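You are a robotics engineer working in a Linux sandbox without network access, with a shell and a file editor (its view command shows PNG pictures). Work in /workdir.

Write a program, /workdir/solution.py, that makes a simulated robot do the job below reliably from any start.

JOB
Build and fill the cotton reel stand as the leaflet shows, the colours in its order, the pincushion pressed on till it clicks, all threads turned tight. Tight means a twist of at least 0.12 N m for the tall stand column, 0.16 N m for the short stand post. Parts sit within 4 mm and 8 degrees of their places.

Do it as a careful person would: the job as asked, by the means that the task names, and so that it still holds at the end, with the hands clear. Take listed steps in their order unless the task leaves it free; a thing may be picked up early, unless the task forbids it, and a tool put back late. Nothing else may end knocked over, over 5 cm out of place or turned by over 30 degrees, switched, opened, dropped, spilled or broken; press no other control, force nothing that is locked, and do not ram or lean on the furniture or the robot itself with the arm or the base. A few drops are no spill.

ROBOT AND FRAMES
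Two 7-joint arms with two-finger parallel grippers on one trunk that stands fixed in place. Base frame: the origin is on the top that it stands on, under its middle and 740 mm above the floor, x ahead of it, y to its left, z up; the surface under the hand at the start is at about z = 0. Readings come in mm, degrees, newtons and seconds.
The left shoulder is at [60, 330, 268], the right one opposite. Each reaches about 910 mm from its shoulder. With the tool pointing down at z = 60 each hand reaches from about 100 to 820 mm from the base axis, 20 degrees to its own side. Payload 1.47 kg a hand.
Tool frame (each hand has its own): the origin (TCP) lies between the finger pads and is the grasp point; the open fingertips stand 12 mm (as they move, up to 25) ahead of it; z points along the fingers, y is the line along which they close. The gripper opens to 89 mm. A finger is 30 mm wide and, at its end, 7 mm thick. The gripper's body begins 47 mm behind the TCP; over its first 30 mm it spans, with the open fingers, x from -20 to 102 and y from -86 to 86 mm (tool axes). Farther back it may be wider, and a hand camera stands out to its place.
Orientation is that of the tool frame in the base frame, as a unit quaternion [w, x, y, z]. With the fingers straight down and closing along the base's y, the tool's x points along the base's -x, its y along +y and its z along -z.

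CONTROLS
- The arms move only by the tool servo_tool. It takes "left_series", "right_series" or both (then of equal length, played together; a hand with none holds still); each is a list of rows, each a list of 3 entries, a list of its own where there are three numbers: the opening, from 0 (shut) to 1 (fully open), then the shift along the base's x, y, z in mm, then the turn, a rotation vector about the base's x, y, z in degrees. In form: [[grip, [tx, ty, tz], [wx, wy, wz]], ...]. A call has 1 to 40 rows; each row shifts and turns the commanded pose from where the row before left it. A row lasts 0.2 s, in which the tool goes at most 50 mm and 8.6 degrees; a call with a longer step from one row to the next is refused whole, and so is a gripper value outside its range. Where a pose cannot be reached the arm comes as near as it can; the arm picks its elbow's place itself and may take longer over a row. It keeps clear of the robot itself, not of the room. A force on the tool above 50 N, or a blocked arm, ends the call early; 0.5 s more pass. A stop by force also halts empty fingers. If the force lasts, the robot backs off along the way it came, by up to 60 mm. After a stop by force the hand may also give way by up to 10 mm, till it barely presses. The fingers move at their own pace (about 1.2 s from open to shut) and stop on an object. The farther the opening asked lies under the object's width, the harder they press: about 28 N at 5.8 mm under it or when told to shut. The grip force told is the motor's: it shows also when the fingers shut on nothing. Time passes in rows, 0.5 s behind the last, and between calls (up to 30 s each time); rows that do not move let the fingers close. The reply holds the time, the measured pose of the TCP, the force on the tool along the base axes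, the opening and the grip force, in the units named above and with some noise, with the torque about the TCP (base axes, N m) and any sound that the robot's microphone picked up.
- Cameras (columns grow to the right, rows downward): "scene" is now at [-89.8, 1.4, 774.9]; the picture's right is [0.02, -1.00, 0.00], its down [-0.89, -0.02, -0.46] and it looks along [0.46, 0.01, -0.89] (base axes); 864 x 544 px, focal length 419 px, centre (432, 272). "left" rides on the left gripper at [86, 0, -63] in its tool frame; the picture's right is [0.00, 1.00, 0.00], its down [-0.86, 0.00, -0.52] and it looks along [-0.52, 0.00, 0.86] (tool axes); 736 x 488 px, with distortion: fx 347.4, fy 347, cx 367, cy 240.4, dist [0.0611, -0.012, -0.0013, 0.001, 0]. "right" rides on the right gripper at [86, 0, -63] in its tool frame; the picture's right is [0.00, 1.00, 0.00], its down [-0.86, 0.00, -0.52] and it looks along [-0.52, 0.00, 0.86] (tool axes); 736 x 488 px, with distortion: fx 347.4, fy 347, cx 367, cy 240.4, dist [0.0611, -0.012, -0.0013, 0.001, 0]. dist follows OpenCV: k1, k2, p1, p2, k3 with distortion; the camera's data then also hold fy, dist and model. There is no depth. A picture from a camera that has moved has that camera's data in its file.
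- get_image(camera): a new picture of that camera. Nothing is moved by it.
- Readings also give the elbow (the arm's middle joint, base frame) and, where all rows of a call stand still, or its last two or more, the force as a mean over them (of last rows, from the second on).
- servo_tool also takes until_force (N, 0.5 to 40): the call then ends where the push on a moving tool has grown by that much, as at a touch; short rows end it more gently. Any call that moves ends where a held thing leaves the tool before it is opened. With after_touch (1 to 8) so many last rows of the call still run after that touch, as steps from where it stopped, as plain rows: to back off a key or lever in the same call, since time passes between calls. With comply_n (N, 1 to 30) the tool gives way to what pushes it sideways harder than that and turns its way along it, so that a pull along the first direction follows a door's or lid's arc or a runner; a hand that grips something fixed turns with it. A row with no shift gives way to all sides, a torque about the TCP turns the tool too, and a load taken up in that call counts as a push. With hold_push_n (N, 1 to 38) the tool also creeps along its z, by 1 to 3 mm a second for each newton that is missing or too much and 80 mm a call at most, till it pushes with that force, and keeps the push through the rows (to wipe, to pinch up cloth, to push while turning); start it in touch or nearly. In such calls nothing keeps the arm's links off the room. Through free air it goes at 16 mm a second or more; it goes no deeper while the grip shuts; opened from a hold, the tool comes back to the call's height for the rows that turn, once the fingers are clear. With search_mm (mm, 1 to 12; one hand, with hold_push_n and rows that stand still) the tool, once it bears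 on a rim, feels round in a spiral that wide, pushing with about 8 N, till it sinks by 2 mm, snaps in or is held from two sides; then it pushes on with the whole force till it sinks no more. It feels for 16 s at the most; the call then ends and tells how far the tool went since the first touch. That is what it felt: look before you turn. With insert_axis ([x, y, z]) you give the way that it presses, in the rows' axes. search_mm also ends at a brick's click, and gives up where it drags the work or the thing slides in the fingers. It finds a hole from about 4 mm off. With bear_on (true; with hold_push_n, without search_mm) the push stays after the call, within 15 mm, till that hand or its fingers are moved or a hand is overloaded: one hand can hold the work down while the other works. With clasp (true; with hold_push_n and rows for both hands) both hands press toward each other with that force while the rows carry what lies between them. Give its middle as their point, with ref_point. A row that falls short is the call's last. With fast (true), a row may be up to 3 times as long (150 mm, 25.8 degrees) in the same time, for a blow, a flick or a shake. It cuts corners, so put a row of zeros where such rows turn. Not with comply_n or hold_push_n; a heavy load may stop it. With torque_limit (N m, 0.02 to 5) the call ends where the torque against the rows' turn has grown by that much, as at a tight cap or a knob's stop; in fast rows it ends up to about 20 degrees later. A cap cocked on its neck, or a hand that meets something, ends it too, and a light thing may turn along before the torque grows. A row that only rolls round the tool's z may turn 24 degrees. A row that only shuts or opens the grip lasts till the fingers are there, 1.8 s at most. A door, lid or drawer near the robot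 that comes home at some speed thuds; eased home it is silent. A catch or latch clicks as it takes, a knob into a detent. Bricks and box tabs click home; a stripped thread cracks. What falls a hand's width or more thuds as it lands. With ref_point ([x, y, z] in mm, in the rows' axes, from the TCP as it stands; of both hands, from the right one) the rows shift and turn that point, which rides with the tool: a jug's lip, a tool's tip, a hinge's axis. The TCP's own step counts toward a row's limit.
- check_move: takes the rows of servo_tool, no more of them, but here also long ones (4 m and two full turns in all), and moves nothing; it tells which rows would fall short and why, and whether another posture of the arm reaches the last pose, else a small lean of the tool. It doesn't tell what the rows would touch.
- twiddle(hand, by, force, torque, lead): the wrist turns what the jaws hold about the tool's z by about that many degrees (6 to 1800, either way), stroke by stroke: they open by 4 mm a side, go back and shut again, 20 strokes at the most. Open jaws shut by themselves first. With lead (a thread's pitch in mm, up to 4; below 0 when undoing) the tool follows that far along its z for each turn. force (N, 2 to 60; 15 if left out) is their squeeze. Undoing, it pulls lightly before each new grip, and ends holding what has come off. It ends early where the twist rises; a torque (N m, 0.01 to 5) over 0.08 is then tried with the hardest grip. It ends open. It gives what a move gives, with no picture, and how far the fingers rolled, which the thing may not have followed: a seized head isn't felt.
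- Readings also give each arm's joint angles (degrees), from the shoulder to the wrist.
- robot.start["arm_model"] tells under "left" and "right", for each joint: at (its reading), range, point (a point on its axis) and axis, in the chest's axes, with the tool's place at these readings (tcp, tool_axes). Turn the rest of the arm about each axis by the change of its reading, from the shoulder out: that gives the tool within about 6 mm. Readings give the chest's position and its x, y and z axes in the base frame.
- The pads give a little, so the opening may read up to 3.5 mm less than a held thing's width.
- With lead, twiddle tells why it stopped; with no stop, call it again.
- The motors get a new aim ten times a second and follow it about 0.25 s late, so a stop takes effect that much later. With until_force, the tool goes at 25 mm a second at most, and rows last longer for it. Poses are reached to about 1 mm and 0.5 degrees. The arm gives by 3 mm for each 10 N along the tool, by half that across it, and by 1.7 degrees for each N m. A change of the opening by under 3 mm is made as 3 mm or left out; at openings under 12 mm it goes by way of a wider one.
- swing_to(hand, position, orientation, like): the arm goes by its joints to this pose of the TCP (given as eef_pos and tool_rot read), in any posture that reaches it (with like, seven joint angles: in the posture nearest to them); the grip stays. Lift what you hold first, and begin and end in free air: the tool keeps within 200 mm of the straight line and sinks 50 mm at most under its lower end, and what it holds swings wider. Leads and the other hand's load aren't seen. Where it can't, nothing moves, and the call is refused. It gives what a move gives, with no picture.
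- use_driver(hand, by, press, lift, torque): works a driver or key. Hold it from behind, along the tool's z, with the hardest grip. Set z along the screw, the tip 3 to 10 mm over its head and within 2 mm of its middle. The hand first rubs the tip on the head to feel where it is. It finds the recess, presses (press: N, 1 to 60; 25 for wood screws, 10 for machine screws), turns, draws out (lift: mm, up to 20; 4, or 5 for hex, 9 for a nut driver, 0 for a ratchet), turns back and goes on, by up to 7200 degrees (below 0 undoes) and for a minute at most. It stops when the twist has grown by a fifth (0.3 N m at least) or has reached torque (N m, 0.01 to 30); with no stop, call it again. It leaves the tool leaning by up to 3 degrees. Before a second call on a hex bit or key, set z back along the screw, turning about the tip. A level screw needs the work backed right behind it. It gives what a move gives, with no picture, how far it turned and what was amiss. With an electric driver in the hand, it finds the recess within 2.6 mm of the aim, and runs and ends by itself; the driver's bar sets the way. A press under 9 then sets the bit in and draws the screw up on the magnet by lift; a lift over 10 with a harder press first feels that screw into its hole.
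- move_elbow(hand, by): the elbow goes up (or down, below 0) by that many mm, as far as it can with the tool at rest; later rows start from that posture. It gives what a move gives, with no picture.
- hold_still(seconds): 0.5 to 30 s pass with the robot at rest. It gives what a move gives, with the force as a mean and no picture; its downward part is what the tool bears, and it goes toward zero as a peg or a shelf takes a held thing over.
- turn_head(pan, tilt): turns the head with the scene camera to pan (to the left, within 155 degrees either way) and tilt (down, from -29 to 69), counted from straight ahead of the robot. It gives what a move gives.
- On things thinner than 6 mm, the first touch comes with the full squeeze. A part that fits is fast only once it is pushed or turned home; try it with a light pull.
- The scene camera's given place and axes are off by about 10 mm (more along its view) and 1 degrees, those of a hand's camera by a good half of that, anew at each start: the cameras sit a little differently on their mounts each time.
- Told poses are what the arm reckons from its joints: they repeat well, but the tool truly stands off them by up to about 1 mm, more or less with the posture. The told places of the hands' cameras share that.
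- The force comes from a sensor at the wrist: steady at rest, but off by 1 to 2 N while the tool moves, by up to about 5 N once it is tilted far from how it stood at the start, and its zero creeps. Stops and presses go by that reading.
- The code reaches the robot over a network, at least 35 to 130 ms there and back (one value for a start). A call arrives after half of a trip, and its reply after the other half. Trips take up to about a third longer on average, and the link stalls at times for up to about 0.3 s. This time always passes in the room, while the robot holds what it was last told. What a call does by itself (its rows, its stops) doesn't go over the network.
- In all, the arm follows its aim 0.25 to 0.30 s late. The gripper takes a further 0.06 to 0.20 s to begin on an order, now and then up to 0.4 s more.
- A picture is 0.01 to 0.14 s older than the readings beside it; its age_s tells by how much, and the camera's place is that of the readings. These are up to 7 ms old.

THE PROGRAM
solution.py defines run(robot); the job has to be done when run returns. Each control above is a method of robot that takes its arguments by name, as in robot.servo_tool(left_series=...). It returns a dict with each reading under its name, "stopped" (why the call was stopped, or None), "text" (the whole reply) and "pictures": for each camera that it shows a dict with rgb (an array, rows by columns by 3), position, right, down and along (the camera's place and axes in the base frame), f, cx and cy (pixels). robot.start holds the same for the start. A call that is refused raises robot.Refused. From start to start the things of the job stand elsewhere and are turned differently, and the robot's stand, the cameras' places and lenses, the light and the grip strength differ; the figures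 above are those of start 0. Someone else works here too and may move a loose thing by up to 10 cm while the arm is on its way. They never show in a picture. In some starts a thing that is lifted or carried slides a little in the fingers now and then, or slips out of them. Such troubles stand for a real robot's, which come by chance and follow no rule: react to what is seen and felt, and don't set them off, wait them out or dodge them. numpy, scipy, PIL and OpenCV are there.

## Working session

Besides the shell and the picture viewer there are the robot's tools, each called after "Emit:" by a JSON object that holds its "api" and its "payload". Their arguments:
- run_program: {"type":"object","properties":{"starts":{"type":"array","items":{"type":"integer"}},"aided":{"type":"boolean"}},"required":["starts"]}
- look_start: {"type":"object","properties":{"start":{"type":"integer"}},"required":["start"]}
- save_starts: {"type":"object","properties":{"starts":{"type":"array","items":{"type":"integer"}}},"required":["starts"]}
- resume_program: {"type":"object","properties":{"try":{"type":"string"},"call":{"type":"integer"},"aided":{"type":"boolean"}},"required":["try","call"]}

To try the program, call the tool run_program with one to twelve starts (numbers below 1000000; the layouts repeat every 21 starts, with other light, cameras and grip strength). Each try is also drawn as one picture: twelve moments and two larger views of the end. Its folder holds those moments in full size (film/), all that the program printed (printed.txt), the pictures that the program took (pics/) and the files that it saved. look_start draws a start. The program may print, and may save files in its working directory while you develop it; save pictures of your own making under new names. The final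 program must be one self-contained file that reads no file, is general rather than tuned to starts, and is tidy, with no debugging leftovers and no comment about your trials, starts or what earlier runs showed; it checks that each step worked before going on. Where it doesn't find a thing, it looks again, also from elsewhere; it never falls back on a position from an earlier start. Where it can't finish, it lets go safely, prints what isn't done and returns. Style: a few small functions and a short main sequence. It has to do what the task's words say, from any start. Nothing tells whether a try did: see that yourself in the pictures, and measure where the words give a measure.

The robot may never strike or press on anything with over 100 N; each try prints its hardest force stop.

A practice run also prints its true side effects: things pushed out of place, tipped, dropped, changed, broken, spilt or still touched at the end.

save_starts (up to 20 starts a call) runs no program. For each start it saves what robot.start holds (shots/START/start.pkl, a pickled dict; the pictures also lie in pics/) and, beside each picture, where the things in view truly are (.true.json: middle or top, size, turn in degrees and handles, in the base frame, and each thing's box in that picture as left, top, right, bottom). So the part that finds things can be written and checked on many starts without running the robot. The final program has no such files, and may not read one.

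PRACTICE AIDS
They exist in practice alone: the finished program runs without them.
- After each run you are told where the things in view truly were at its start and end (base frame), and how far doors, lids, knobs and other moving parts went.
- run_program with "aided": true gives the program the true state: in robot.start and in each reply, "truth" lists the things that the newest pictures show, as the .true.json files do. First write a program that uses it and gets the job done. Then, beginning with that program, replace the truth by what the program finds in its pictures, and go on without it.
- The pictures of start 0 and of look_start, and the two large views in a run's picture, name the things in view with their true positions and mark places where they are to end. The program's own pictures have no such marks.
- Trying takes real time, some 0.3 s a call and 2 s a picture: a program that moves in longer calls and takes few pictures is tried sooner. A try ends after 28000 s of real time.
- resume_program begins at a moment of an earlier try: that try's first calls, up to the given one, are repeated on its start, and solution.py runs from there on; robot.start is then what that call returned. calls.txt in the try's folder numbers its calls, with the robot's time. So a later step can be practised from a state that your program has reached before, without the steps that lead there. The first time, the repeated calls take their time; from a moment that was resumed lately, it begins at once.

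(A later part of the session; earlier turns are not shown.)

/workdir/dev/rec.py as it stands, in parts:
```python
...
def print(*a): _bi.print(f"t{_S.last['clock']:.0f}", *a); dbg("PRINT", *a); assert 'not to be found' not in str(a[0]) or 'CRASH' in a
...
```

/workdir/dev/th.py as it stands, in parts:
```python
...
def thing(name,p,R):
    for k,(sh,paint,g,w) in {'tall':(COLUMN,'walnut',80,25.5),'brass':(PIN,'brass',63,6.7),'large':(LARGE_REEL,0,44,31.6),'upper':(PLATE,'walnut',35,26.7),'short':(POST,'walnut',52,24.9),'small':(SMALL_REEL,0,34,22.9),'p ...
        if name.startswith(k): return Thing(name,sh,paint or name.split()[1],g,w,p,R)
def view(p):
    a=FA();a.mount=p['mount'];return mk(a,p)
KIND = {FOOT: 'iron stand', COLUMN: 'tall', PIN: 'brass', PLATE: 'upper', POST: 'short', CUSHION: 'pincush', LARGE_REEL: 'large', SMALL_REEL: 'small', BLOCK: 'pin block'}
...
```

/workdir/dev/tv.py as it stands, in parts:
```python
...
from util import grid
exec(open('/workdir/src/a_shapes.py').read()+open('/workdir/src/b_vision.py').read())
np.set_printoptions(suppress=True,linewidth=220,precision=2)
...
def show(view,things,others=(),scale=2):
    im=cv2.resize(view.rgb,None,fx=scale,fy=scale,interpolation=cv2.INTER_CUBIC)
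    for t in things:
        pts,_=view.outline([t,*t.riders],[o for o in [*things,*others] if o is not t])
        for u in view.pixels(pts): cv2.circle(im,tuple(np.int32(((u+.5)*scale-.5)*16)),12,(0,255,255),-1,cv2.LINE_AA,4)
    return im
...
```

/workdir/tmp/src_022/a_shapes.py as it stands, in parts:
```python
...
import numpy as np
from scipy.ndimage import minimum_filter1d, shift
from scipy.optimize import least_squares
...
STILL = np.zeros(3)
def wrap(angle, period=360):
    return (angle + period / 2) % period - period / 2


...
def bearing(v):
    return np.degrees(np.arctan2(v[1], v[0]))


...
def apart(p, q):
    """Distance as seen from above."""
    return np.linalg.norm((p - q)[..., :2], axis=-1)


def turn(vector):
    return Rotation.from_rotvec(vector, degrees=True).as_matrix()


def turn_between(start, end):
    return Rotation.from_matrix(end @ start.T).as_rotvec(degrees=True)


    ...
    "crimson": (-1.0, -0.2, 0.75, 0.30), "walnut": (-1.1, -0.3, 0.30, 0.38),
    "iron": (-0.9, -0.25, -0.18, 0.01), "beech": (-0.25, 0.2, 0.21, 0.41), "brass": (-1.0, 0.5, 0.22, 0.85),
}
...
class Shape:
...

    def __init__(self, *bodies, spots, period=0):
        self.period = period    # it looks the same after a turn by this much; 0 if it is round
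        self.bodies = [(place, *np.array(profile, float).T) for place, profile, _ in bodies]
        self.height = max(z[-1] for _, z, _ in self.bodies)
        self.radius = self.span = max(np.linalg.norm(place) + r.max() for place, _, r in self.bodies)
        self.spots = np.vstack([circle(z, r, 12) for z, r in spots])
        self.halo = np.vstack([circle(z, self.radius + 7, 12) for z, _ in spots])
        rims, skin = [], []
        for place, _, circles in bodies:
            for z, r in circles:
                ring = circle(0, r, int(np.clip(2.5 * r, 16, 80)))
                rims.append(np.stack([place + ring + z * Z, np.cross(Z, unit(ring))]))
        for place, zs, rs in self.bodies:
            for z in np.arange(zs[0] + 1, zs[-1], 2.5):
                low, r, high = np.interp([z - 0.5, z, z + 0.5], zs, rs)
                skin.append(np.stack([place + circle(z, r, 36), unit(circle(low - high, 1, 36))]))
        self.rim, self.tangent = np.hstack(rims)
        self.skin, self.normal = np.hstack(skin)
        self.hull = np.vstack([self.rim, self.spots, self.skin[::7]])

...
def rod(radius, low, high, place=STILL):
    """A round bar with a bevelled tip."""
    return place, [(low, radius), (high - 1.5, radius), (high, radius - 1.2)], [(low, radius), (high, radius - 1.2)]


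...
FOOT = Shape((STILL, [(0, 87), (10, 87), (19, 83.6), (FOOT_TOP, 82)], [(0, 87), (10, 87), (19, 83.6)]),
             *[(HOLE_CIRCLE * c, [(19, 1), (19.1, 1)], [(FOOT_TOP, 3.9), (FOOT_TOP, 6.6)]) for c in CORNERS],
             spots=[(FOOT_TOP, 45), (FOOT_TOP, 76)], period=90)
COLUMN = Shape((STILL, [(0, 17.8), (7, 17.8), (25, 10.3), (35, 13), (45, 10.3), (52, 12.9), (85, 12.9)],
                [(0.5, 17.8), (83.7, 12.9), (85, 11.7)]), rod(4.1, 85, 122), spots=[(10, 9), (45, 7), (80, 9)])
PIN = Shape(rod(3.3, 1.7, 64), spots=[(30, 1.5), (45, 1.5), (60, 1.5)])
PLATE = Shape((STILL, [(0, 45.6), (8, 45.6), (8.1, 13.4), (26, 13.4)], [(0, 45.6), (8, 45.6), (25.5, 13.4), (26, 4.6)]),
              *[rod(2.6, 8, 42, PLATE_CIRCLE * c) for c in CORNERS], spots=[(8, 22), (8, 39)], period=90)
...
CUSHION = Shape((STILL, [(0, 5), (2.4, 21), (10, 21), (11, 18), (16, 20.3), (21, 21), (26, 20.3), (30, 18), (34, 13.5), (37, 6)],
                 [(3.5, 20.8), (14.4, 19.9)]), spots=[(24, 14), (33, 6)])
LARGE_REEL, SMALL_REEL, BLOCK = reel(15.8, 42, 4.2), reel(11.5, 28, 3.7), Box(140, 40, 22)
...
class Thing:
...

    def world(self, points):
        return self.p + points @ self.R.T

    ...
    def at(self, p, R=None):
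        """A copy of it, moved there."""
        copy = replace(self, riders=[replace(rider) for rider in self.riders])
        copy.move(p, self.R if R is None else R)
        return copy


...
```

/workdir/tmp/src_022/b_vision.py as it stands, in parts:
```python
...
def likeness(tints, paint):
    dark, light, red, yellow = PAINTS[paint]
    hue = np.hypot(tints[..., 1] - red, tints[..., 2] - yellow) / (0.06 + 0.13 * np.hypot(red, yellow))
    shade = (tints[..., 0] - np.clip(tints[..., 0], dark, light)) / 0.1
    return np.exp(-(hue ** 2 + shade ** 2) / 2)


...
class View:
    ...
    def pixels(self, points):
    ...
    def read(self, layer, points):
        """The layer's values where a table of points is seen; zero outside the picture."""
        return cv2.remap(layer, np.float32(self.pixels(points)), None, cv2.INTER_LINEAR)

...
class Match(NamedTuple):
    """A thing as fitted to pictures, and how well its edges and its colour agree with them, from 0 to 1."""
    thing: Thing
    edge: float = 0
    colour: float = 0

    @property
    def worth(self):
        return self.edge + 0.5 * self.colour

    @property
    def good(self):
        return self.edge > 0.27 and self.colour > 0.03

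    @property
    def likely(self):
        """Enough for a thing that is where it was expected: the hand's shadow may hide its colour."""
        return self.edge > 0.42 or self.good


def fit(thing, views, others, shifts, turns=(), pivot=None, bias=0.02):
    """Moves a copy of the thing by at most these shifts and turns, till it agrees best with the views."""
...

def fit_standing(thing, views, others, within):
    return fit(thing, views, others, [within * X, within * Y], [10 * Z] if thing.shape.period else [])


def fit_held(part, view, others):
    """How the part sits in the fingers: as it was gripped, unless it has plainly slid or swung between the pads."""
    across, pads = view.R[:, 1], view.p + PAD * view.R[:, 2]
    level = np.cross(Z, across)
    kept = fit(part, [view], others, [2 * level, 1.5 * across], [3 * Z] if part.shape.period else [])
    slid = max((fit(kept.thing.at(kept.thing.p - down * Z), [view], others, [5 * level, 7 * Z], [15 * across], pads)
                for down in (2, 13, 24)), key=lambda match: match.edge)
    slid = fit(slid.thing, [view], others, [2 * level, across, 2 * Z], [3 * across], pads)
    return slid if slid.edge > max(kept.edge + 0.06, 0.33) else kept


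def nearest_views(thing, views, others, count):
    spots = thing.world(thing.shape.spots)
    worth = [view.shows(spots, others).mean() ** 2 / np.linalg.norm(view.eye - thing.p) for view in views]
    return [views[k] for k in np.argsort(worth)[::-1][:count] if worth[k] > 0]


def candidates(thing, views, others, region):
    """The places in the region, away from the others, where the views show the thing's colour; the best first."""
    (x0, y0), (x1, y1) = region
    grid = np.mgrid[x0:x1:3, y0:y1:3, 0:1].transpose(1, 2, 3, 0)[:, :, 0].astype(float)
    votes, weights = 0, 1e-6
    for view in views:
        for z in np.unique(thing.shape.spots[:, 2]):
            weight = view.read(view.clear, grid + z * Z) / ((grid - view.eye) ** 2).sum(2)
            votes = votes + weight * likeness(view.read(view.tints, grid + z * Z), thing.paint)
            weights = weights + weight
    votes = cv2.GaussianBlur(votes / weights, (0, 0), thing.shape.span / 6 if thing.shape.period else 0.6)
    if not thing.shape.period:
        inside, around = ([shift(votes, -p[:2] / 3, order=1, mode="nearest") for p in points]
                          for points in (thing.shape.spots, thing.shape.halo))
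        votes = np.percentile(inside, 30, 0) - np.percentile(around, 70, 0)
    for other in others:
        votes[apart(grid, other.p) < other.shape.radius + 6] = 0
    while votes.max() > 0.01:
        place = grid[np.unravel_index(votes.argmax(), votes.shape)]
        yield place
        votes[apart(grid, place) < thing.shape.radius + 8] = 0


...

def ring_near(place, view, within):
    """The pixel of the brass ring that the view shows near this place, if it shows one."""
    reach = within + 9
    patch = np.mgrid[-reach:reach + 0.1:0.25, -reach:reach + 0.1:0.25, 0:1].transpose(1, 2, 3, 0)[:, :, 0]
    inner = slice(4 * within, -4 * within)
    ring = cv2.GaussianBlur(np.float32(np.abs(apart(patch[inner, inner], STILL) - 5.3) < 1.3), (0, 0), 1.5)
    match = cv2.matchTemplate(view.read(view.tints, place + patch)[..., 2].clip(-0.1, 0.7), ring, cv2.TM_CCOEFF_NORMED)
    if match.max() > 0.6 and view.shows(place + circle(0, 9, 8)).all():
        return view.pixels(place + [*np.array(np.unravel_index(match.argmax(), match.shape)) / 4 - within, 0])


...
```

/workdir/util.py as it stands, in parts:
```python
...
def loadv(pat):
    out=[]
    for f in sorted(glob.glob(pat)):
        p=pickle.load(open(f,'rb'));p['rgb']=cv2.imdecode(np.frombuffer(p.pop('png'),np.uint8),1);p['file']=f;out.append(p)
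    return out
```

View /workdir/tmp/a.png

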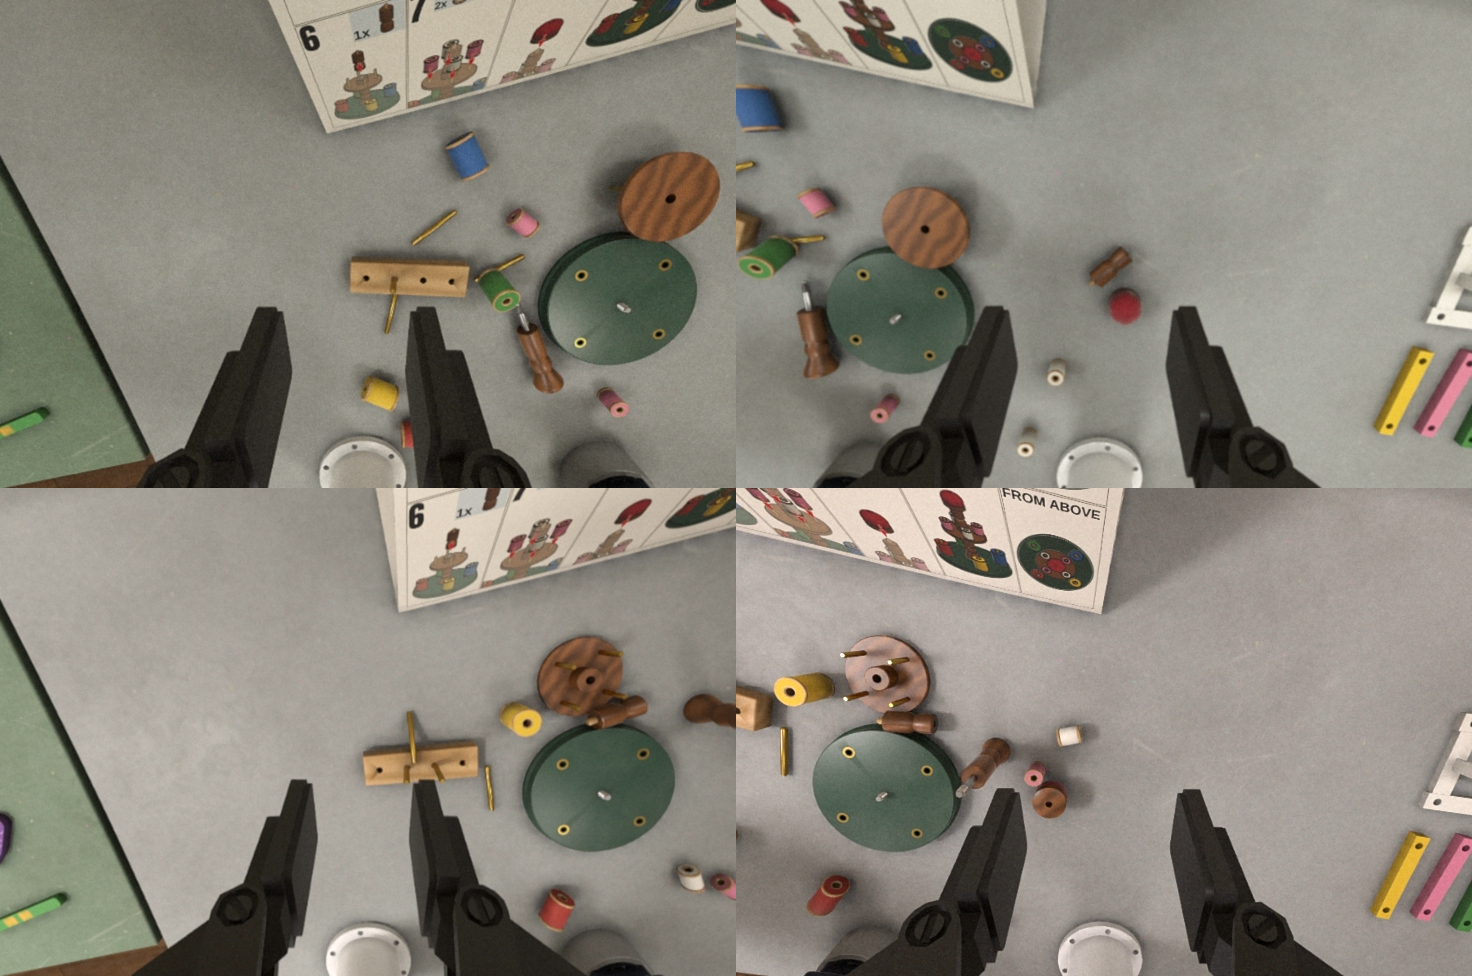

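```bash
cd /workdir && python3 - <<'E'
def sub(f,a,b):
    s=open(f).read();assert a in s,(f,a);open(f,'w').write(s.replace(a,b,1))
s=open('src/b_vision.py').read()
i,j=s.index('def candidates('),s.index('def ring_near(')
s=s[:i]+'''def votes_for(paint, views, points):
    """How well the views show this colour at a table of points. Near views count most."""
    weights = [view.read(view.clear, points) / ((points - view.eye) ** 2).sum(2) + 1e-8 for view in views]
    return np.average([likeness(view.read(view.tints, points), paint) for view in views], 0, weights)


def grid_over(region):
    (x0, y0), (x1, y1) = region
    return np.mgrid[x0:x1:3, y0:y1:3, 0:1].transpose(1, 2, 3, 0)[:, :, 0].astype(float)


def peaks(votes, grid, spacing):
    while votes.max() > 0.01:
        place = grid[np.unravel_index(votes.argmax(), votes.shape)]
        yield place
        votes[apart(grid, place) < spacing] = 0


def standing_places(thing, views, others, region):
    """The places in the region, away from the others, where the views show the thing's colour; the best first."""
    shape, grid = thing.shape, grid_over(region)
    votes = np.mean([votes_for(thing.paint, views, grid + z * Z) for z in np.unique(shape.spots[:, 2])], 0)
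    votes = cv2.GaussianBlur(votes, (0, 0), shape.span / 6 if shape.period else 0.6)
    if not shape.period:
        inside, around = ([shift(votes, -p[:2] / 3, order=1, mode="nearest") for p in points]
                          for points in (shape.spots, shape.halo))
        votes = np.percentile(inside, 30, 0) - np.percentile(around, 70, 0)
    for other in others:
        votes[apart(grid, other.p) < other.shape.radius + 6] = 0
    return peaks(votes, grid, shape.radius + 8)


def detect(thing, views, others, region):
    """The best match for the thing, standing somewhere in the region."""
    best, period = Match(thing), thing.shape.period or 15
    for count, place in zip(range(12), standing_places(thing, views, others, region)):
        near = nearest_views(thing.at(place), views, others, 3)
        for yaw in range(0, period, 15):
            guess = thing.at(place, turn((bearing(thing.R[:, 0]) + wrap(yaw, period)) * Z))
            best = max(best, fit_standing(guess, near, others, 14), key=lambda match: match.worth)
        if best.good and count >= (1 if thing.shape.period else 3):
            break
    return fit_standing(best.thing, nearest_views(best.thing, views, others, 4), others, 4) if best.edge else best


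def fallen_places(thing, views, others, region):
    """Points at various heights, outside the others, where the views show a patch of the thing's colour."""
    radius, flat = thing.shape.radius, grid_over(region)
    grid = np.array([flat + (radius + z) * Z for z in (0, 10, 21, 40)])
    votes = np.array([votes_for(thing.paint, views, level) for level in grid])
    votes = gaussian_filter(votes, (0, radius / 6, radius / 6)) - gaussian_filter(votes, (0, radius / 2, radius / 2))
    for other in others:
        near = apart(grid, other.world(other.shape.height / 2 * Z)) < other.shape.radius + 6
        votes[near & (grid[..., 2] < other.world(other.shape.hull)[:, 2].max() + 2)] = 0
    return peaks(votes, grid, radius + 12)


def detect_fallen(thing, views, others, region):
    """The best match for the part, lying or leaning somewhere in the region."""
    shape, best = thing.shape, Match(thing)
    attitudes = np.array([turn(yaw * Z) @ turn(tilt * Y) for tilt in shape.tilts for yaw in range(0, 360, 12)])
    heights = np.linspace(0.1, 0.9, 9) * shape.height
    for count, place in zip(range(12), fallen_places(thing, views, others, region)):
        axes = attitudes[:, None, None, :, 2]
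        cores = place + (heights - heights[:, None])[..., None] * axes
        votes = votes_for(thing.paint, views, cores.reshape(-1, 9, 3)).mean(1).reshape(-1, 9) * (cores[..., 2].min(2) > -2)
        for k in np.argsort(-votes.max(1))[:16]:
            guess = thing.at(place - heights[votes[k].argmax()] * attitudes[k, :, 2], attitudes[k])
            best = max(best, fit_fallen(guess, nearest_views(guess, views, others, 3), others, 7), key=lambda m: m.worth)
        if best.good and count >= 3:
            break
    return fit_fallen(best.thing, nearest_views(best.thing, views, others, 4), others, 3) if best.edge else best


'''+s[j:]
s=s.replace('''def fit_held(''','''def fit_fallen(thing, views, others, within):
    return fit(thing, views, others, within * np.eye(3), (3 + within) * thing.R.T[:2], thing.middle)


def fit_held(''')
open('src/b_vision.py','w').write(s)
sub('src/a_shapes.py','import minimum_filter1d, shift','import gaussian_filter, minimum_filter1d, shift')
sub('src/a_shapes.py','''spots, period=0):
''','''spots, period=0, tilts=(90,)):
        self.tilts = tilts    # from upright, as it may come to rest after a fall
''')
sub('src/a_shapes.py','''(45, 1.5), (60, 1.5)])''','''(45, 1.5), (60, 1.5)], tilts=(2, 12, 24, 55, 66, 78, 90))''')
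sub('src/a_shapes.py','''    def world(self, points):''','''    @property
    def middle(self):
        return self.world(self.shape.height / 2 * Z)

    def world(self, points):''')
E
cat > dev/tf.py <<'E'
import sys,time
exec(open('/workdir/dev/th.py').read().split("if __name__=='__main__':\n  np.set")[0])
np.set_printoptions(precision=1)
def scene(s,k):
    P=loadv(f'/workdir/runs/027_start{s}/v*.pkl')[-18:];T={}
    for p in P:
        for u in p['truth']: T[(u['name'],*np.round(np.array(u['centre'])/6))]=u
    known=[thing(*t) for t in P[0]['things'] if t[0][:4] in('foot','pin ','arm ','head')]
    return [view(p) for p in P[6*k:6*k+6]],known,list(T.values())
if __name__=='__main__':
  ims=[]
  for s in sys.argv[2:]:
    V,known,T=scene(s,int(sys.argv[1]));foot=[t for t in known if t.name=='foot'][0];reg=((-40,foot.p[1]-500),(570,foot.p[1]+500));print('start',s)
    todo=[thing(n,STILL,np.eye(3)) for n in ['upper','tall']+['large %s'%c for c in('green','blue','yellow','red')]+['pincush','short']+['small %s'%c for c in('white','pink')]*2+['brass']*4]
    for t in todo:
        t0=time.time();m=detect(t,V,known,reg) if t.shape is not PIN else Match(t);line=f'{t.name:13} stand e{m.edge:.2f} c{m.colour:.2f}'
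        if t.shape not in(PLATE,CUSHION):
            f=detect_fallen(t,V,known,reg);line+=f' | fallen e{f.edge:.2f} c{f.colour:.2f}'
            if f.worth>m.worth: m=f
        t=m.thing;u=min((u for u in T if u['name'].startswith(KIND[t.shape])),key=lambda u:np.linalg.norm(u['centre']-t.middle))
        print(line,'|',t.middle,'err',u['centre']-t.middle,f"tilt {np.degrees(np.arccos(t.R[2,2])):.0f}/{u['tilt']} dir {wrap(bearing(t.R[:,2])-u['yaw'],90):.0f} {time.time()-t0:.0f}s",'' if m.good else 'NOT GOOD')
        if m.good: known.append(t)
    ims+=[show(V[k],[t for t in known if t.grasp],scale=1) for k in (1,4)]
  grid(ims,2,f'/workdir/tmp/f{sys.argv[2]}.png')
E
(python3 dev/tf.py 0 35 21 > tmp/f1.txt 2>&1 &  python3 dev/tf.py 0 25 27 > tmp/f2.txt 2>&1; wait); cat tmp/f1.txt tmp/f2.txt
```

```text
/workdir/dev/tf.py:21: RuntimeWarning: invalid value encountered in arccos
  print(line,'|',t.middle,'err',u['centre']-t.middle,f"tilt {np.degrees(np.arccos(t.R[2,2])):.0f}/{u['tilt']} dir {wrap(bearing(t.R[:,2])-u['yaw'],90):.0f} {time.time()-t0:.0f}s",'' if m.good else 'NOT GOOD')
start 35
upper         stand e0.07 c0.39 | [401.7 -62.3  21. ] err [-3.7 -0.7  0. ] tilt 0/180 dir -22 16s NOT GOOD
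tall          stand e0.05 c0.34 | fallen e0.18 c0.55 | [195.2  65.7  19.1] err [36.8  6.3 -5.1] tilt 88/93 dir -4 30s NOT GOOD
large green   stand e0.36 c0.54 | fallen e0.11 c0.42 | [317.4 108.8  21. ] err [4.6 1.2 4. ] tilt 0/161 dir 44 39s 
large blue    stand e0.11 c0.39 | fallen e0.48 c0.35 | [480.7 123.6  16.5] err [ 0.3  0.4 -0.5] tilt 92/90 dir 1 15s 
large yellow  stand e0.13 c0.67 | fallen e0.34 c0.44 | [203.4 274.4  22. ] err [-3.4  1.6 -6. ] tilt 96/90 dir 3 10s 
large red     stand e0.22 c0.76 | fallen e0.52 c0.54 | [124.7 239.7  17.3] err [-0.7  0.3 -1.3] tilt 93/90 dir -2 12s 
pincush       stand e0.53 c0.73 | [ 339.1 -303.7   18.5] err [-0.1 -0.3 -0.5] tilt 0/0 dir 44 0s 
short         stand e0.07 c0.34 | fallen e0.44 c0.58 | [ 383.1 -272.6   12.1] err [-0.1 -0.4  0.9] tilt 90/90 dir 0 11s 
small white   stand e0.56 c0.83 | fallen e0.24 c0.65 | [ 225.2 -236.4   14. ] err [0.8 0.4 0. ] tilt 0/0 dir 6 30s 
small pink    stand e0.53 c0.76 | fallen e0.20 c0.49 | [124.8 -20.3  14. ] err [1.2 0.3 0. ] tilt 0/0 dir -30 36s 
small white   stand e0.47 c0.91 | fallen e0.24 c0.65 | [ 104.8 -216.2   14. ] err [1.2 0.2 0. ] tilt 0/0 dir 33 33s 
small pink    stand e0.23 c0.67 | fallen e0.09 c0.63 | [391.4  68.3  14. ] err [ 1.6  1.7 -2. ] tilt 0/90 dir -41 30s NOT GOOD
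brass         stand e0.00 c0.00 | fallen e0.56 c0.56 | [227.6 290.9  43.7] err [ 80.4 -51.9 -39.7] tilt 33/90 dir 16 7s 
brass         stand e0.00 c0.00 | fallen e0.49 c0.66 | [361.  227.6  37.8] err [ 1.   0.4 -0.8] tilt 11/9 dir -4 8s 
brass         stand e0.00 c0.00 | fallen e0.54 c0.30 | [307.6 238.3   4.1] err [ 0.4  0.7 -0.1] tilt 90/90 dir -1 7s 
brass         stand e0.00 c0.00 | fallen e0.55 c0.26 | [307.6 238.    3.7] err [0.4 1.  0.3] tilt 90/90 dir -1 7s 
start 21
upper         stand e0.48 c0.62 | [406.   20.3  21. ] err [-1.  -0.3 -0. ] tilt nan/0 dir -4 3s 
tall          stand e0.52 c0.61 | fallen e0.19 c0.66 | [ 451.2 -211.9   61. ] err [-0.2 -0.1  0. ] tilt 0/0 dir 17 26s 
large green   stand e0.10 c0.42 | fallen e0.12 c0.39 | [284.5 107.7  14.4] err [0.5 4.3 0.6] tilt 94/90 dir -20 25s NOT GOOD
large blue    stand e0.17 c0.78 | fallen e0.36 c0.18 | [231.5 234.2  21. ] err [-7.5  7.8 -5. ] tilt 0/90 dir 44 6s NOT GOOD
large yellow  stand e0.58 c0.78 | fallen e0.27 c0.50 | [369.5 276.9  21. ] err [-0.5 -0.9  0. ] tilt 0/180 dir 1 34s 
large red     stand e0.15 c0.52 | fallen e0.46 c0.52 | [152.8 -33.   14.6] err [0.2 1.  1.4] tilt 93/90 dir 1 21s 
pincush       stand e0.32 c0.54 | [157.6 -32.4  18.5] err [ 258.4 -353.6    0.5] tilt 0/160 dir -15 0s 
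short         stand e0.50 c0.58 | fallen e0.27 c0.64 | [ 221.8 -133.1   30.5] err [-0.8  0.1  0.5] tilt 0/0 dir 31 19s 
small white   stand e0.62 c0.93 | fallen e0.15 c0.58 | [ 242.  -112.7   14. ] err [-1.  -0.3  0. ] tilt 0/180 dir -25 27s 
small pink    stand e0.52 c0.86 | fallen e0.21 c0.45 | [ 333.3 -161.2   14. ] err [-0.3 -0.8  0. ] tilt 0/0 dir -43 24s 
small white   stand e0.52 c0.90 | fallen e0.15 c0.58 | [ 176.8 -118.2   14. ] err [-0.8  0.2  0. ] tilt 0/0 dir -4 26s 
small pink    stand e0.48 c0.67 | fallen e0.20 c0.52 | [ 298.2 -167.1   14. ] err [-1.2 -0.9  0. ] tilt 0/0 dir -22 25s 
brass         stand e0.00 c0.00 | fallen e0.55 c0.42 | [308.  154.9   3.3] err [-0.   1.1 -0.3] tilt 85/90 dir 0 9s 
brass         stand e0.00 c0.00 | fallen e0.34 c0.55 | [ 547.5 -185.6   59.3] err [-231.5  276.6  -55.3] tilt 11/90 dir -24 8s 
brass         stand e0.00 c0.00 | fallen e0.56 c0.40 | [307.9 154.8   3.8] err [ 0.1  1.2 -0.8] tilt 85/90 dir -0 9s 
brass         stand e0.00 c0.00 | fallen e0.55 c0.40 | [308.  154.8   3.8] err [ 0.   1.2 -0.8] tilt 85/90 dir 0 9s 
start 25
upper         stand e0.48 c0.54 | [424.   -0.6  21. ] err [-1.   1.6  0. ] tilt 0/0 dir -4 3s 
tall          stand e0.40 c0.54 | fallen e0.17 c0.64 | [ 355.9 -133.7   61. ] err [-0.9  1.7  0. ] tilt 0/0 dir -23 25s 
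large green   stand e0.56 c0.80 | fallen e0.32 c0.50 | [169.9 193.   21. ] err [-1.9  2.   0. ] tilt 0/0 dir -35 11s 
large blue    stand e0.00 c0.00 | fallen e0.22 c0.11 | [ 563.2 -119.3   49.7] err [-170.2  197.3  -28.7] tilt 95/0 dir -15 3s NOT GOOD
large yellow  stand e0.59 c0.85 | fallen e0.13 c0.47 | [394.4  76.1  21. ] err [-1.4  1.9  0. ] tilt 0/0 dir -40 39s 
large red     stand e0.18 c0.43 | fallen e0.51 c0.66 | [111.3  53.7  15.5] err [-3.3  1.3  0.5] tilt 94/90 dir 1 16s 
pincush       stand e0.31 c0.55 | [112.   55.7  18.5] err [ 201.  -267.7   -0.5] tilt 0/180 dir 2 0s 
short         stand e0.18 c0.36 | fallen e0.38 c0.38 | [375.6 -29.7  15.4] err [-0.6  1.7  0.6] tilt 84/83 dir 8 10s 
small white   stand e0.23 c0.62 | fallen e0.33 c0.65 | [ 126.7 -121.9    8.1] err [-1.7  2.9  3.9] tilt 95/90 dir 2 12s 
small pink    stand e0.48 c0.75 | fallen e0.32 c0.66 | [ 340.6 -188.8   14. ] err [-0.6  1.8  0. ] tilt 0/0 dir 5 10s 
small white   stand e0.26 c0.63 | fallen e0.16 c0.69 | [ 129.5 -114.9   14. ] err [-4.5 -4.1 -2. ] tilt 0/90 dir -14 31s NOT GOOD
small pink    stand e0.28 c0.70 | fallen e0.32 c0.66 | [ 105.8 -164.7   13.6] err [-3.8 -0.3 -1.6] tilt 91/90 dir 4 13s 
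brass         stand e0.00 c0.00 | fallen e0.44 c0.55 | [396.2 202.6  14.5] err [-1.2  1.4  2.5] tilt 66/117 dir -29 9s 
brass         stand e0.00 c0.00 | fallen e0.46 c0.62 | [361.2 216.5  45.6] err [-1.2  2.5 -8.6] tilt 14/6 dir -5 9s 
brass         stand e0.00 c0.00 | fallen e0.47 c0.51 | [395.7 202.5  15.7] err [-0.7  1.5  1.3] tilt 62/117 dir -28 11s 
brass         stand e0.00 c0.00 | fallen e0.50 c0.71 | [396.7 202.1  13.8] err [-1.7  1.9  3.2] tilt 67/117 dir -29 10s 
start 27
upper         stand e0.38 c0.53 | [390.1 -27.4  21. ] err [ 0.9 -0.6  3. ] tilt 0/4 dir 9 3s 
tall          stand e0.52 c0.53 | fallen e0.18 c0.65 | [ 124.9 -137.9   61. ] err [ 0.1 -0.1  0. ] tilt 0/0 dir -43 20s 
large green   stand e0.58 c0.87 | fallen e0.13 c0.51 | [411.7  62.   21. ] err [ 0.3 -0.   0. ] tilt 0/0 dir 14 38s 
large blue    stand e0.16 c0.49 | fallen e0.48 c0.60 | [151.9 -66.9  17. ] err [-2.9 -1.1 -1. ] tilt 95/90 dir -1 13s 
large yellow  stand e0.12 c0.33 | fallen e0.48 c0.38 | [413.4 424.8  16.3] err [ 0.6 -0.8 -0.3] tilt 91/90 dir 1 12s 
large red     stand e0.18 c0.53 | fallen e0.55 c0.56 | [433.4 141.6  16.5] err [ 0.6  0.4 -0.5] tilt 93/90 dir 1 13s 
pincush       stand e0.58 c0.71 | [ 431.4 -167.4   18.5] err [-0.4 -0.6 -0.5] tilt 0/0 dir -2 0s 
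short         stand e0.48 c0.44 | fallen e0.26 c0.61 | [ 311.  -198.3   30.5] err [ 0.  -0.7  0.5] tilt 0/0 dir -13 17s 
small white   stand e0.55 c0.68 | fallen e0.16 c0.51 | [ 380.5 -151.7   14. ] err [-0.5 -0.3  0. ] tilt 0/0 dir 31 27s 
small pink    stand e0.55 c0.78 | fallen e0.19 c0.68 | [ 170.6 -148.    14. ] err [0.4 0.  0. ] tilt 0/0 dir 38 29s 
small white   stand e0.18 c0.39 | fallen e0.16 c0.51 | [ 467.7 -247.9   18.5] err [-6.7  0.9 -6.5] tilt 82/90 dir 15 27s NOT GOOD
small pink    stand e0.55 c0.77 | fallen e0.21 c0.61 | [ 170.6 -148.1   14. ] err [0.4 0.1 0. ] tilt 0/0 dir 38 28s 
brass         stand e0.00 c0.00 | fallen e0.13 c0.38 | [298.4 216.5  28.6] err [ -8.4 -21.5  -3.6] tilt 30/90 dir -33 5s NOT GOOD
brass         stand e0.00 c0.00 | fallen e0.13 c0.38 | [298.4 216.5  28.6] err [ -8.4 -21.5  -3.6] tilt 30/90 dir -33 5s NOT GOOD
brass         stand e0.00 c0.00 | fallen e0.13 c0.38 | [298.4 216.5  28.6] err [ -8.4 -21.5  -3.6] tilt 30/90 dir -33 5s NOT GOOD
brass         stand e0.00 c0.00 | fallen e0.13 c0.38 | [298.4 216.5  28.6] err [ -8.4 -21.5  -3.6] tilt 30/90 dir -33 5s NOT GOOD
```

```bash
cd /workdir && cat > dev/tf2.py <<'E'
exec(open('/workdir/dev/tf.py').read().split("if __name__=='__main__':\n  ims")[0])
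ims=[]
for s,n,c,paint in ((27,'brass',(273,100,4),'brass'),(27,'brass',(198,81,4),'brass'),(27,'brass',(290,195,25),'brass'),(35,'brass',(406,169,4),'brass'),(21,'large green',(285,112,15),'green'),(21,'large blue',(224,242,16),'blue'),(25,'small white',(397,-220,12),'white'),(35,'small pink',(393,70,12),'pink')):
    V,known,T=scene(s,0);c=np.array(c,float);t=thing(n,c,np.eye(3))
    near=nearest_views(t,V,[],3);print(s,n,[v.read(v.tints,c[None,None])[0,0].round(2).tolist() for v in near])
    for v in (near+near)[:3]:
        u=np.int32(v.pixels(c));ims.append(cv2.resize(np.pad(v.rgb,((40,40),(40,40),(0,0)))[u[1]:u[1]+80,u[0]:u[0]+80],None,fx=3,fy=3,interpolation=cv2.INTER_CUBIC))
grid(ims,6,'/workdir/tmp/a.png')
E
python3 dev/tf2.py
```

```text
27 brass [[-0.30000001192092896, 0.17000000178813934, 0.6100000143051147], [-0.2800000011920929, 0.11999999731779099, 0.5299999713897705], [-0.8500000238418579, 0.23000000417232513, 0.8999999761581421]]
27 brass [[-0.07999999821186066, 0.17000000178813934, 0.6299999952316284], [-0.009999999776482582, 0.10999999940395355, 0.4399999976158142], [-0.5600000023841858, 0.18000000715255737, 0.6399999856948853]]
27 brass [[-0.3799999952316284, 0.20000000298023224, 0.8100000023841858]]
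35 brass [[-0.3400000035762787, 0.1899999976158142, 0.6399999856948853], [-0.05000000074505806, 0.17000000178813934, 0.6499999761581421], [-0.3499999940395355, 0.18000000715255737, 0.6800000071525574]]
21 large green [[-0.20000000298023224, -0.4300000071525574, 0.23999999463558197], [-0.20999999344348907, -0.3799999952316284, 0.23999999463558197], [-0.4099999964237213, -0.4000000059604645, 0.23999999463558197]]
21 large blue [[-0.38999998569488525, -0.3499999940395355, -0.5600000023841858], [-0.33000001311302185, -0.3499999940395355, -0.5600000023841858]]
25 small white [[0.44999998807907104, 0.009999999776482582, 0.029999999329447746], [0.36000001430511475, 0.029999999329447746, 0.07000000029802322], [0.3700000047683716, 0.009999999776482582, 0.03999999910593033]]
35 small pink [[0.1899999976158142, 0.4300000071525574, 0.05999999865889549], [0.17000000178813934, 0.44999998807907104, 0.05999999865889549], [0.17000000178813934, 0.4300000071525574, 0.05999999865889549]]
```

View /workdir/tmp/a.png

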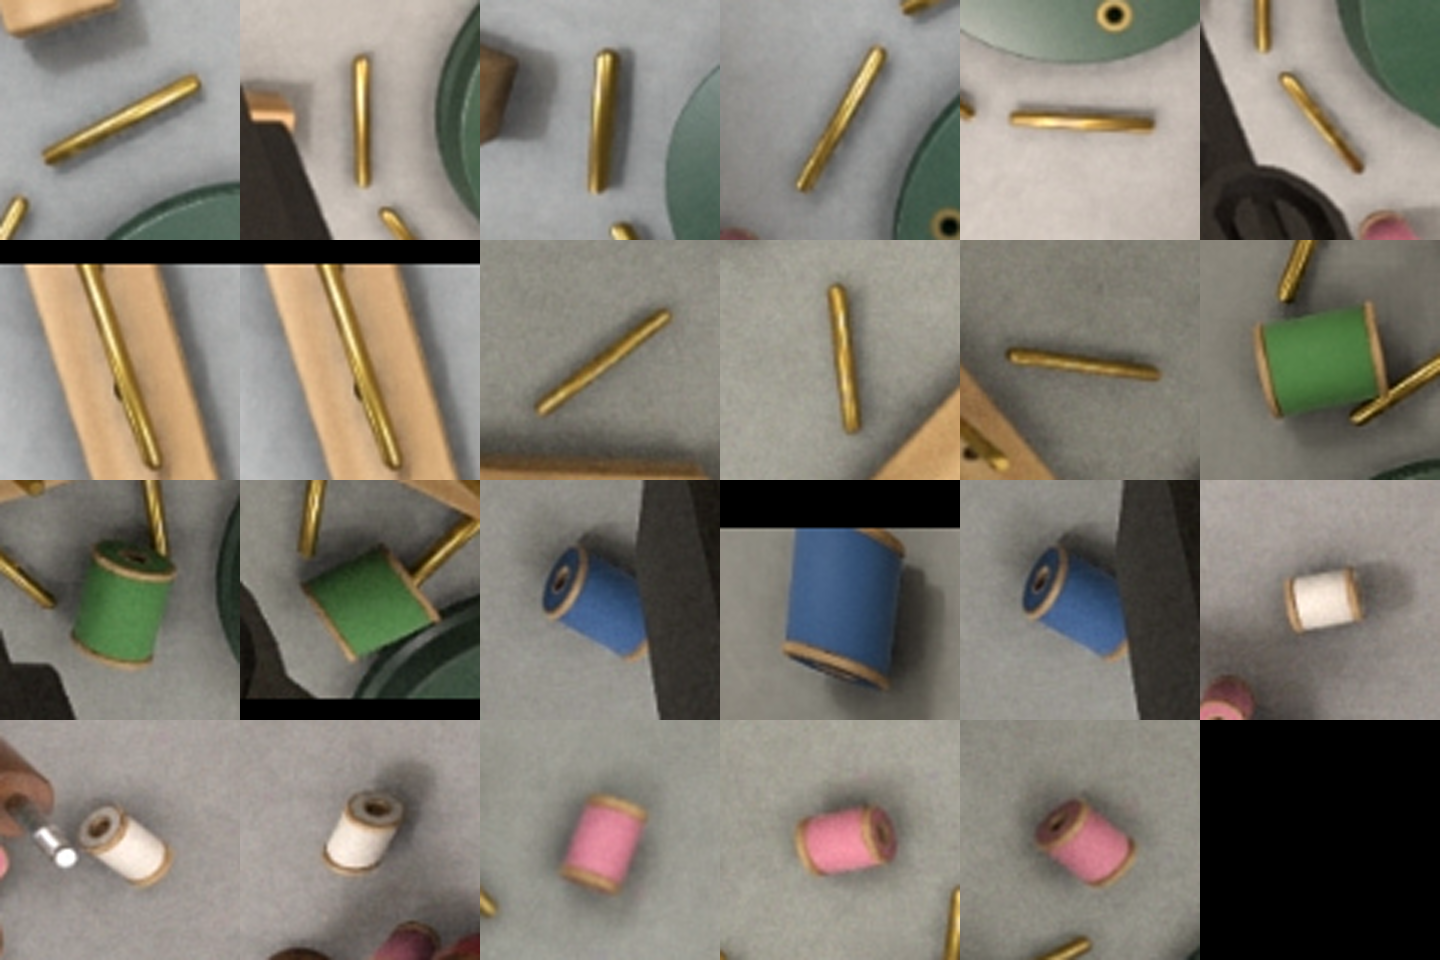

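```bash
cd /workdir && python3 - <<'E'
def sub(f,a,b):
    s=open(f).read();assert a in s,(f,a);open(f,'w').write(s.replace(a,b,1))
s=open('src/b_vision.py').read()
i,j=s.index('def standing_places('),s.index('def ring_near(')
s=s[:i]+'''def standing_places(thing, views, others, region):
    """The places in the region, away from the others, where the views show the thing's colour; the best first."""
    shape, grid = thing.shape, grid_over(region)
    votes = np.mean([votes_for(thing.paint, views, grid + z * Z) for z in np.unique(shape.spots[:, 2])], 0)
    votes = cv2.GaussianBlur(votes, (0, 0), shape.span / 6 if shape.period else 0.6)
    if not shape.period:
        inside, around = ([shift(votes, -p[:2] / 3, order=1, mode="nearest") for p in points]
                          for points in (shape.spots, shape.halo))
        votes = np.percentile(inside, 30, 0) - np.percentile(around, 70, 0)
    for other in others:
        votes[other.distance(grid) < 6] = 0
    return peaks(votes, grid, shape.radius + 8)


def detect(thing, views, others, region):
    """The best match for the thing, standing somewhere in the region."""
    best, period = Match(thing), thing.shape.period or 15
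    for count, place in zip(range(12), standing_places(thing, views, others, region)):
        near = nearest_views(thing.at(place, np.eye(3)), views, others, 3)
        for yaw in range(0, period, 15):
            guess = thing.at(place, attitude(bearing(thing.R[:, 0]) + wrap(yaw, period)))
            best = max(best, fit_resting(guess, near, others, 14), key=lambda match: match.worth)
        if best.good and count >= (1 if thing.shape.period else 3):
            break
    return fit_resting(best.thing, nearest_views(best.thing, views, others, 4), others, 4) if best.edge else best


def floor_under(points, things):
    """The height of what a part would lie on at these points: the table, the foot or the pin block."""
    return np.max([(thing.shape in (FOOT, BLOCK)) * (thing.distance(points) < -2) * thing.shape.height
                   for thing in things], 0)


def fallen_places(thing, views, others, region):
    """The points, away from the others, where the views show a patch of the part's colour; the best first."""
    radius, flat = thing.shape.radius, grid_over(region)
    flat[..., 2] = floor_under(flat, others) + radius
    grid = np.array([flat + z * Z for z in ((0, 12, 30) if thing.shape is PIN else (0,))])
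    votes = np.array([votes_for(thing.paint, views, level) for level in grid])
    votes = gaussian_filter(votes, (0, radius / 6, radius / 6)) - gaussian_filter(votes, (0, radius, radius))
    for other in others:
        if other.shape not in (FOOT, BLOCK):
            votes[:, other.distance(flat) < 6] = 0
    return peaks(votes, grid, radius + 12)


def fallen_guesses(thing, views, others, place):
    """The part in those poses through this point that best follow the colour in the views."""
    attitudes = np.array([attitude(yaw, tilt) for tilt in thing.shape.tilts for yaw in range(0, 360, 15)])
    heights = np.linspace(0.1, 0.9, 9) * thing.shape.bodies[0][1][-1]
    cores = place + (heights - heights[:, None])[..., None] * attitudes[:, None, None, :, 2]
    votes = votes_for(thing.paint, views, cores.reshape(-1, 9, 3)).mean(1).reshape(-1, 9) * (cores[..., 2].min(2) > -2)
    for k in np.argsort(-votes.max(1))[:8 if thing.shape is PIN else 24]:
        guess = thing.at(place - heights[votes[k].argmax()] * attitudes[k, :, 2], attitudes[k])
        yield guess if thing.shape is PIN else guess.at(guess.p + (floor_under(place, others) - guess.bottom) * Z)


def detect_fallen(thing, views, others, region):
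    """The best match for the part, lying or leaning somewhere in the region."""
    best, refit = Match(thing), fit_leaning if thing.shape is PIN else fit_resting
    for count, place in zip(range(15), fallen_places(thing, views, others, region)):
        near = nearest_views(thing.at(place, np.eye(3)), views, others, 4)
        for guess in fallen_guesses(thing, views, others, place):
            best = max(best, refit(guess, near, others, 8), key=lambda match: match.worth)
        if best.sure and count >= 3:
            break
    near = nearest_views(best.thing, views, others, 5)
    flat, free = fit_resting(best.thing, near, others, 3), fit_leaning(best.thing, near, others, 4)
    return free if free.edge > flat.edge + 0.04 else flat


'''+s[j:]
s=s.replace('''def fit_standing(thing, views, others, within):
    return fit(thing, views, others, [within * X, within * Y], [10 * Z] if thing.shape.period else [])


def fit_fallen(thing, views, others, within):
    return fit(thing, views, others, within * np.eye(3), (3 + within) * thing.R.T[:2], thing.middle)
''','''def fit_resting(thing, views, others, within):
    turns = [10 * Z] if thing.shape.period or thing.tilt > 20 else []
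    return fit(thing, views, others, [within * X, within * Y], turns, thing.middle)


def fit_leaning(part, views, others, within):
    return fit(part, views, others, within * np.eye(3), (3 + within) * part.R.T[:2], part.middle)
''')
s=s.replace('''    @property
    def likely(self):''','''    @property
    def sure(self):
        return self.edge > 0.38 and self.good

    @property
    def likely(self):''')
open('src/b_vision.py','w').write(s)
f='src/a_shapes.py'
sub(f,'(-1.0, 0.5, 0.22, 0.85)','(-1.0, 0.5, 0.19, 0.74)')
sub(f,'''rod(4.1, 85, 122), spots=[(10, 9), (45, 7), (80, 9)])''','''rod(4.1, 85, 122),
               spots=[(10, 9), (45, 7), (80, 9)], tilts=(93.6,))''')
sub(f,'''def turn_between(''','''def attitude(yaw, tilt=0):
    return turn(yaw * Z) @ turn(tilt * Y)


def turn_between(''')
sub(f,'''    def world(self, points):''','''    @property
    def bottom(self):
        return self.world(self.shape.hull)[:, 2].min()

    @property
    def tilt(self):
        return np.degrees(np.arccos(self.R[2, 2].clip(-1, 1)))

    def distance(self, points):
        """From its outline, as seen from above. Its outline is taken as a line with a width."""
        half = (self.shape.span - self.shape.radius) * self.R[:, 0] + self.shape.height / 2 * self.R[:, 2]
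        along = (points - self.middle)[..., :2] @ half[:2] / (half[:2] @ half[:2] + 1e-6)
        return apart(points, self.middle + along.clip(-1, 1)[..., None] * half) - self.shape.radius

    def world(self, points):''')
E
sed -i 's/fit_standing/fit_resting/g' src/e_job.py
sed -i "s/\[-18:\];T={}/[-18:];T={}/; s/for p in P\[6\*k:6\*k+6\]/for p in P[:6*k]/; s/np.degrees(np.arccos(t.R\[2,2\]))/t.tilt/; s/if t.shape not in(PLATE,CUSHION):/if t.shape not in(PLATE,CUSHION) and not m.sure:/" dev/tf.py
sed -i "s/        print(line,'|',t.middle/        if m.good and t.tilt<1 and u['tilt'] in(0,180) and np.linalg.norm(u['centre']-t.middle)<3: known.append(t);continue\n        print(line,'|',t.middle/" dev/tf.py
(python3 dev/tf.py 2 35 21 > tmp/f1.txt 2>&1 &  python3 dev/tf.py 2 25 27 > tmp/f2.txt 2>&1; wait); cat tmp/f1.txt tmp/f2.txt
```

```text
start 35
upper         stand e0.08 c0.51 | [399.5 -61.8  21. ] err [-1.5 -1.2  0. ] tilt 0/180 dir -22 15s NOT GOOD
tall          stand e0.06 c0.37 | fallen e0.42 c0.49 | [231.3  72.3  14.3] err [ 0.7 -0.3 -0.3] tilt 94/93 dir -3 14s 
large green   stand e0.44 c0.68 | [316.9 108.5  21. ] err [5.1 1.5 4. ] tilt 0/161 dir 44 0s 
large blue    stand e0.11 c0.52 | fallen e0.51 c0.34 | [480.7 123.   15.8] err [0.3 1.  0.2] tilt 90/90 dir 0 12s 
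large yellow  stand e0.16 c0.56 | fallen e0.40 c0.28 | [199.3 276.2  15.8] err [ 0.7 -0.2  0.2] tilt 90/90 dir -1 11s 
large red     stand e0.20 c0.77 | fallen e0.51 c0.39 | [123.6 240.1  15.8] err [ 0.4 -0.1  0.2] tilt 90/90 dir -1 12s 
short         stand e0.08 c0.36 | fallen e0.42 c0.53 | [ 383.2 -272.6   12.6] err [-0.2 -0.4  0.4] tilt 90/90 dir 0 12s 
brass         stand e0.00 c0.00 | fallen e0.40 c0.75 | [325.3 231.1   4.3] err [-17.3   7.9  -0.3] tilt 76/90 dir 6 6s 
brass         stand e0.00 c0.00 | fallen e0.52 c0.60 | [405.8 168.7   3.1] err [0.2 0.3 0.9] tilt 91/90 dir 0 6s 
brass         stand e0.00 c0.00 | fallen e0.57 c0.52 | [306.7 238.    3.1] err [1.3 1.  0.9] tilt 90/90 dir -1 6s 
brass         stand e0.00 c0.00 | fallen e0.51 c0.49 | [360.9 227.6  37.4] err [ 1.1  0.4 -0.4] tilt 10/9 dir -5 6s 
start 21
large green   stand e0.16 c0.61 | fallen e0.46 c0.05 | [285.7 112.2  15.8] err [-0.7 -0.2 -0.8] tilt 90/90 dir 0 12s 
large blue    stand e0.17 c0.62 | fallen e0.48 c0.18 | [224.9 242.4  15.8] err [-0.9 -0.4  0.2] tilt 90/90 dir 1 9s 
large red     stand e0.18 c0.78 | fallen e0.47 c0.26 | [153.6 -31.8  15.8] err [-0.6 -0.2  0.2] tilt 90/90 dir 0 13s 
pincush       stand e0.40 c0.02 | [ 417.1 -385.    18.5] err [-1.1 -1.   0.5] tilt 0/160 dir -15 1s NOT GOOD
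brass         stand e0.00 c0.00 | fallen e0.48 c0.65 | [400.1 172.9  17.6] err [-1.1 -0.9 -1.6] tilt 61/115 dir -2 6s 
brass         stand e0.00 c0.00 | fallen e0.51 c0.60 | [309.4 155.7   5. ] err [-1.4  0.3 -2. ] tilt 94/90 dir 0 6s 
brass         stand e0.00 c0.00 | fallen e0.48 c0.54 | [315.4  90.8   5. ] err [ 0.6  0.2 -1. ] tilt 91/90 dir 1 6s 
brass         stand e0.00 c0.00 | fallen e0.34 c0.32 | [ 547.3 -187.5   61.2] err [-231.3  278.5  -57.2] tilt 9/90 dir -29 5s 
start 25
large green   stand e0.55 c0.79 | [170.6 193.2  21. ] err [-2.6  1.8  0. ] tilt 0/0 dir -35 1s 
large blue    stand e0.00 c0.00 | fallen e0.00 c0.00 | [ 0.  0. 21.] err [108.  55.  -5.] tilt 0/90 dir 27 0s NOT GOOD
large red     stand e0.17 c0.68 | fallen e0.48 c0.61 | [111.3  53.3  15.8] err [-3.3  1.7  0.2] tilt 90/90 dir 1 13s 
pincush       stand e0.24 c0.01 | [ 106.4 -164.2   18.5] err [206.6 -47.8  -0.5] tilt 0/180 dir 2 1s NOT GOOD
short         stand e0.17 c0.34 | fallen e0.36 c0.36 | [375.8 -29.7  14.5] err [-0.8  1.7  1.5] tilt 87/83 dir 8 39s 
small white   stand e0.25 c0.70 | fallen e0.33 c0.68 | [ 129.1 -120.2   11.5] err [-4.1  1.2  0.5] tilt 90/90 dir 1 34s 
small white   stand e0.30 c0.64 | fallen e0.21 c0.33 | [ 397.4 -219.6   14. ] err [-0.4 -0.4 -2. ] tilt 0/90 dir -24 32s 
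small pink    stand e0.30 c0.74 | fallen e0.35 c0.50 | [ 107.  -162.9   14. ] err [-5.  -2.1 -2. ] tilt 0/90 dir -45 10s 
brass         stand e0.00 c0.00 | fallen e0.44 c0.60 | [395.9 202.7  14.5] err [-0.9  1.3  2.5] tilt 67/117 dir -29 6s 
brass         stand e0.00 c0.00 | fallen e0.48 c0.46 | [302.4 115.5   3.4] err [-1.4  2.5  0.6] tilt 88/90 dir 0 6s 
brass         stand e0.00 c0.00 | fallen e0.49 c0.45 | [360.9 216.1  36.8] err [-0.9  2.9  0.2] tilt 12/6 dir -20 6s 
start 27
upper         stand e0.39 c0.54 | [390.1 -27.2  21. ] err [ 0.9 -0.8  3. ] tilt 0/4 dir 9 3s 
large blue    stand e0.19 c0.60 | fallen e0.47 c0.54 | [151.3 -67.1  14.7] err [-2.3 -0.9  1.3] tilt 95/90 dir -0 10s 
large yellow  stand e0.12 c0.25 | fallen e0.44 c0.21 | [413.1 424.6  15.8] err [ 0.9 -0.6  0.2] tilt 90/90 dir 1 37s 
large red     stand e0.15 c0.66 | fallen e0.55 c0.49 | [433.6 142.4  15.8] err [ 0.4 -0.4  0.2] tilt 90/90 dir 1 13s 
small white   stand e0.21 c0.54 | fallen e0.28 c0.33 | [ 461.7 -247.3   14. ] err [-0.7  0.3 -2. ] tilt 0/90 dir -45 35s NOT GOOD
brass         stand e0.00 c0.00 | fallen e0.49 c0.58 | [198.6  81.9   1.8] err [-0.6 -0.9  2.2] tilt 86/90 dir 2 6s 
brass         stand e0.00 c0.00 | fallen e0.42 c0.46 | [289.7 195.7  24.2] err [ 0.3 -0.7  0.8] tilt 89/90 dir 0 6s 
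brass         stand e0.00 c0.00 | fallen e0.52 c0.50 | [273.9  99.8   3.9] err [-0.9  0.2  0.1] tilt 89/90 dir -1 6s 
brass         stand e0.00 c0.00 | fallen e0.48 c0.61 | [595.3 143.2   3.4] err [ 1.7 -1.2  0.6] tilt 87/90 dir -0 5s 
```

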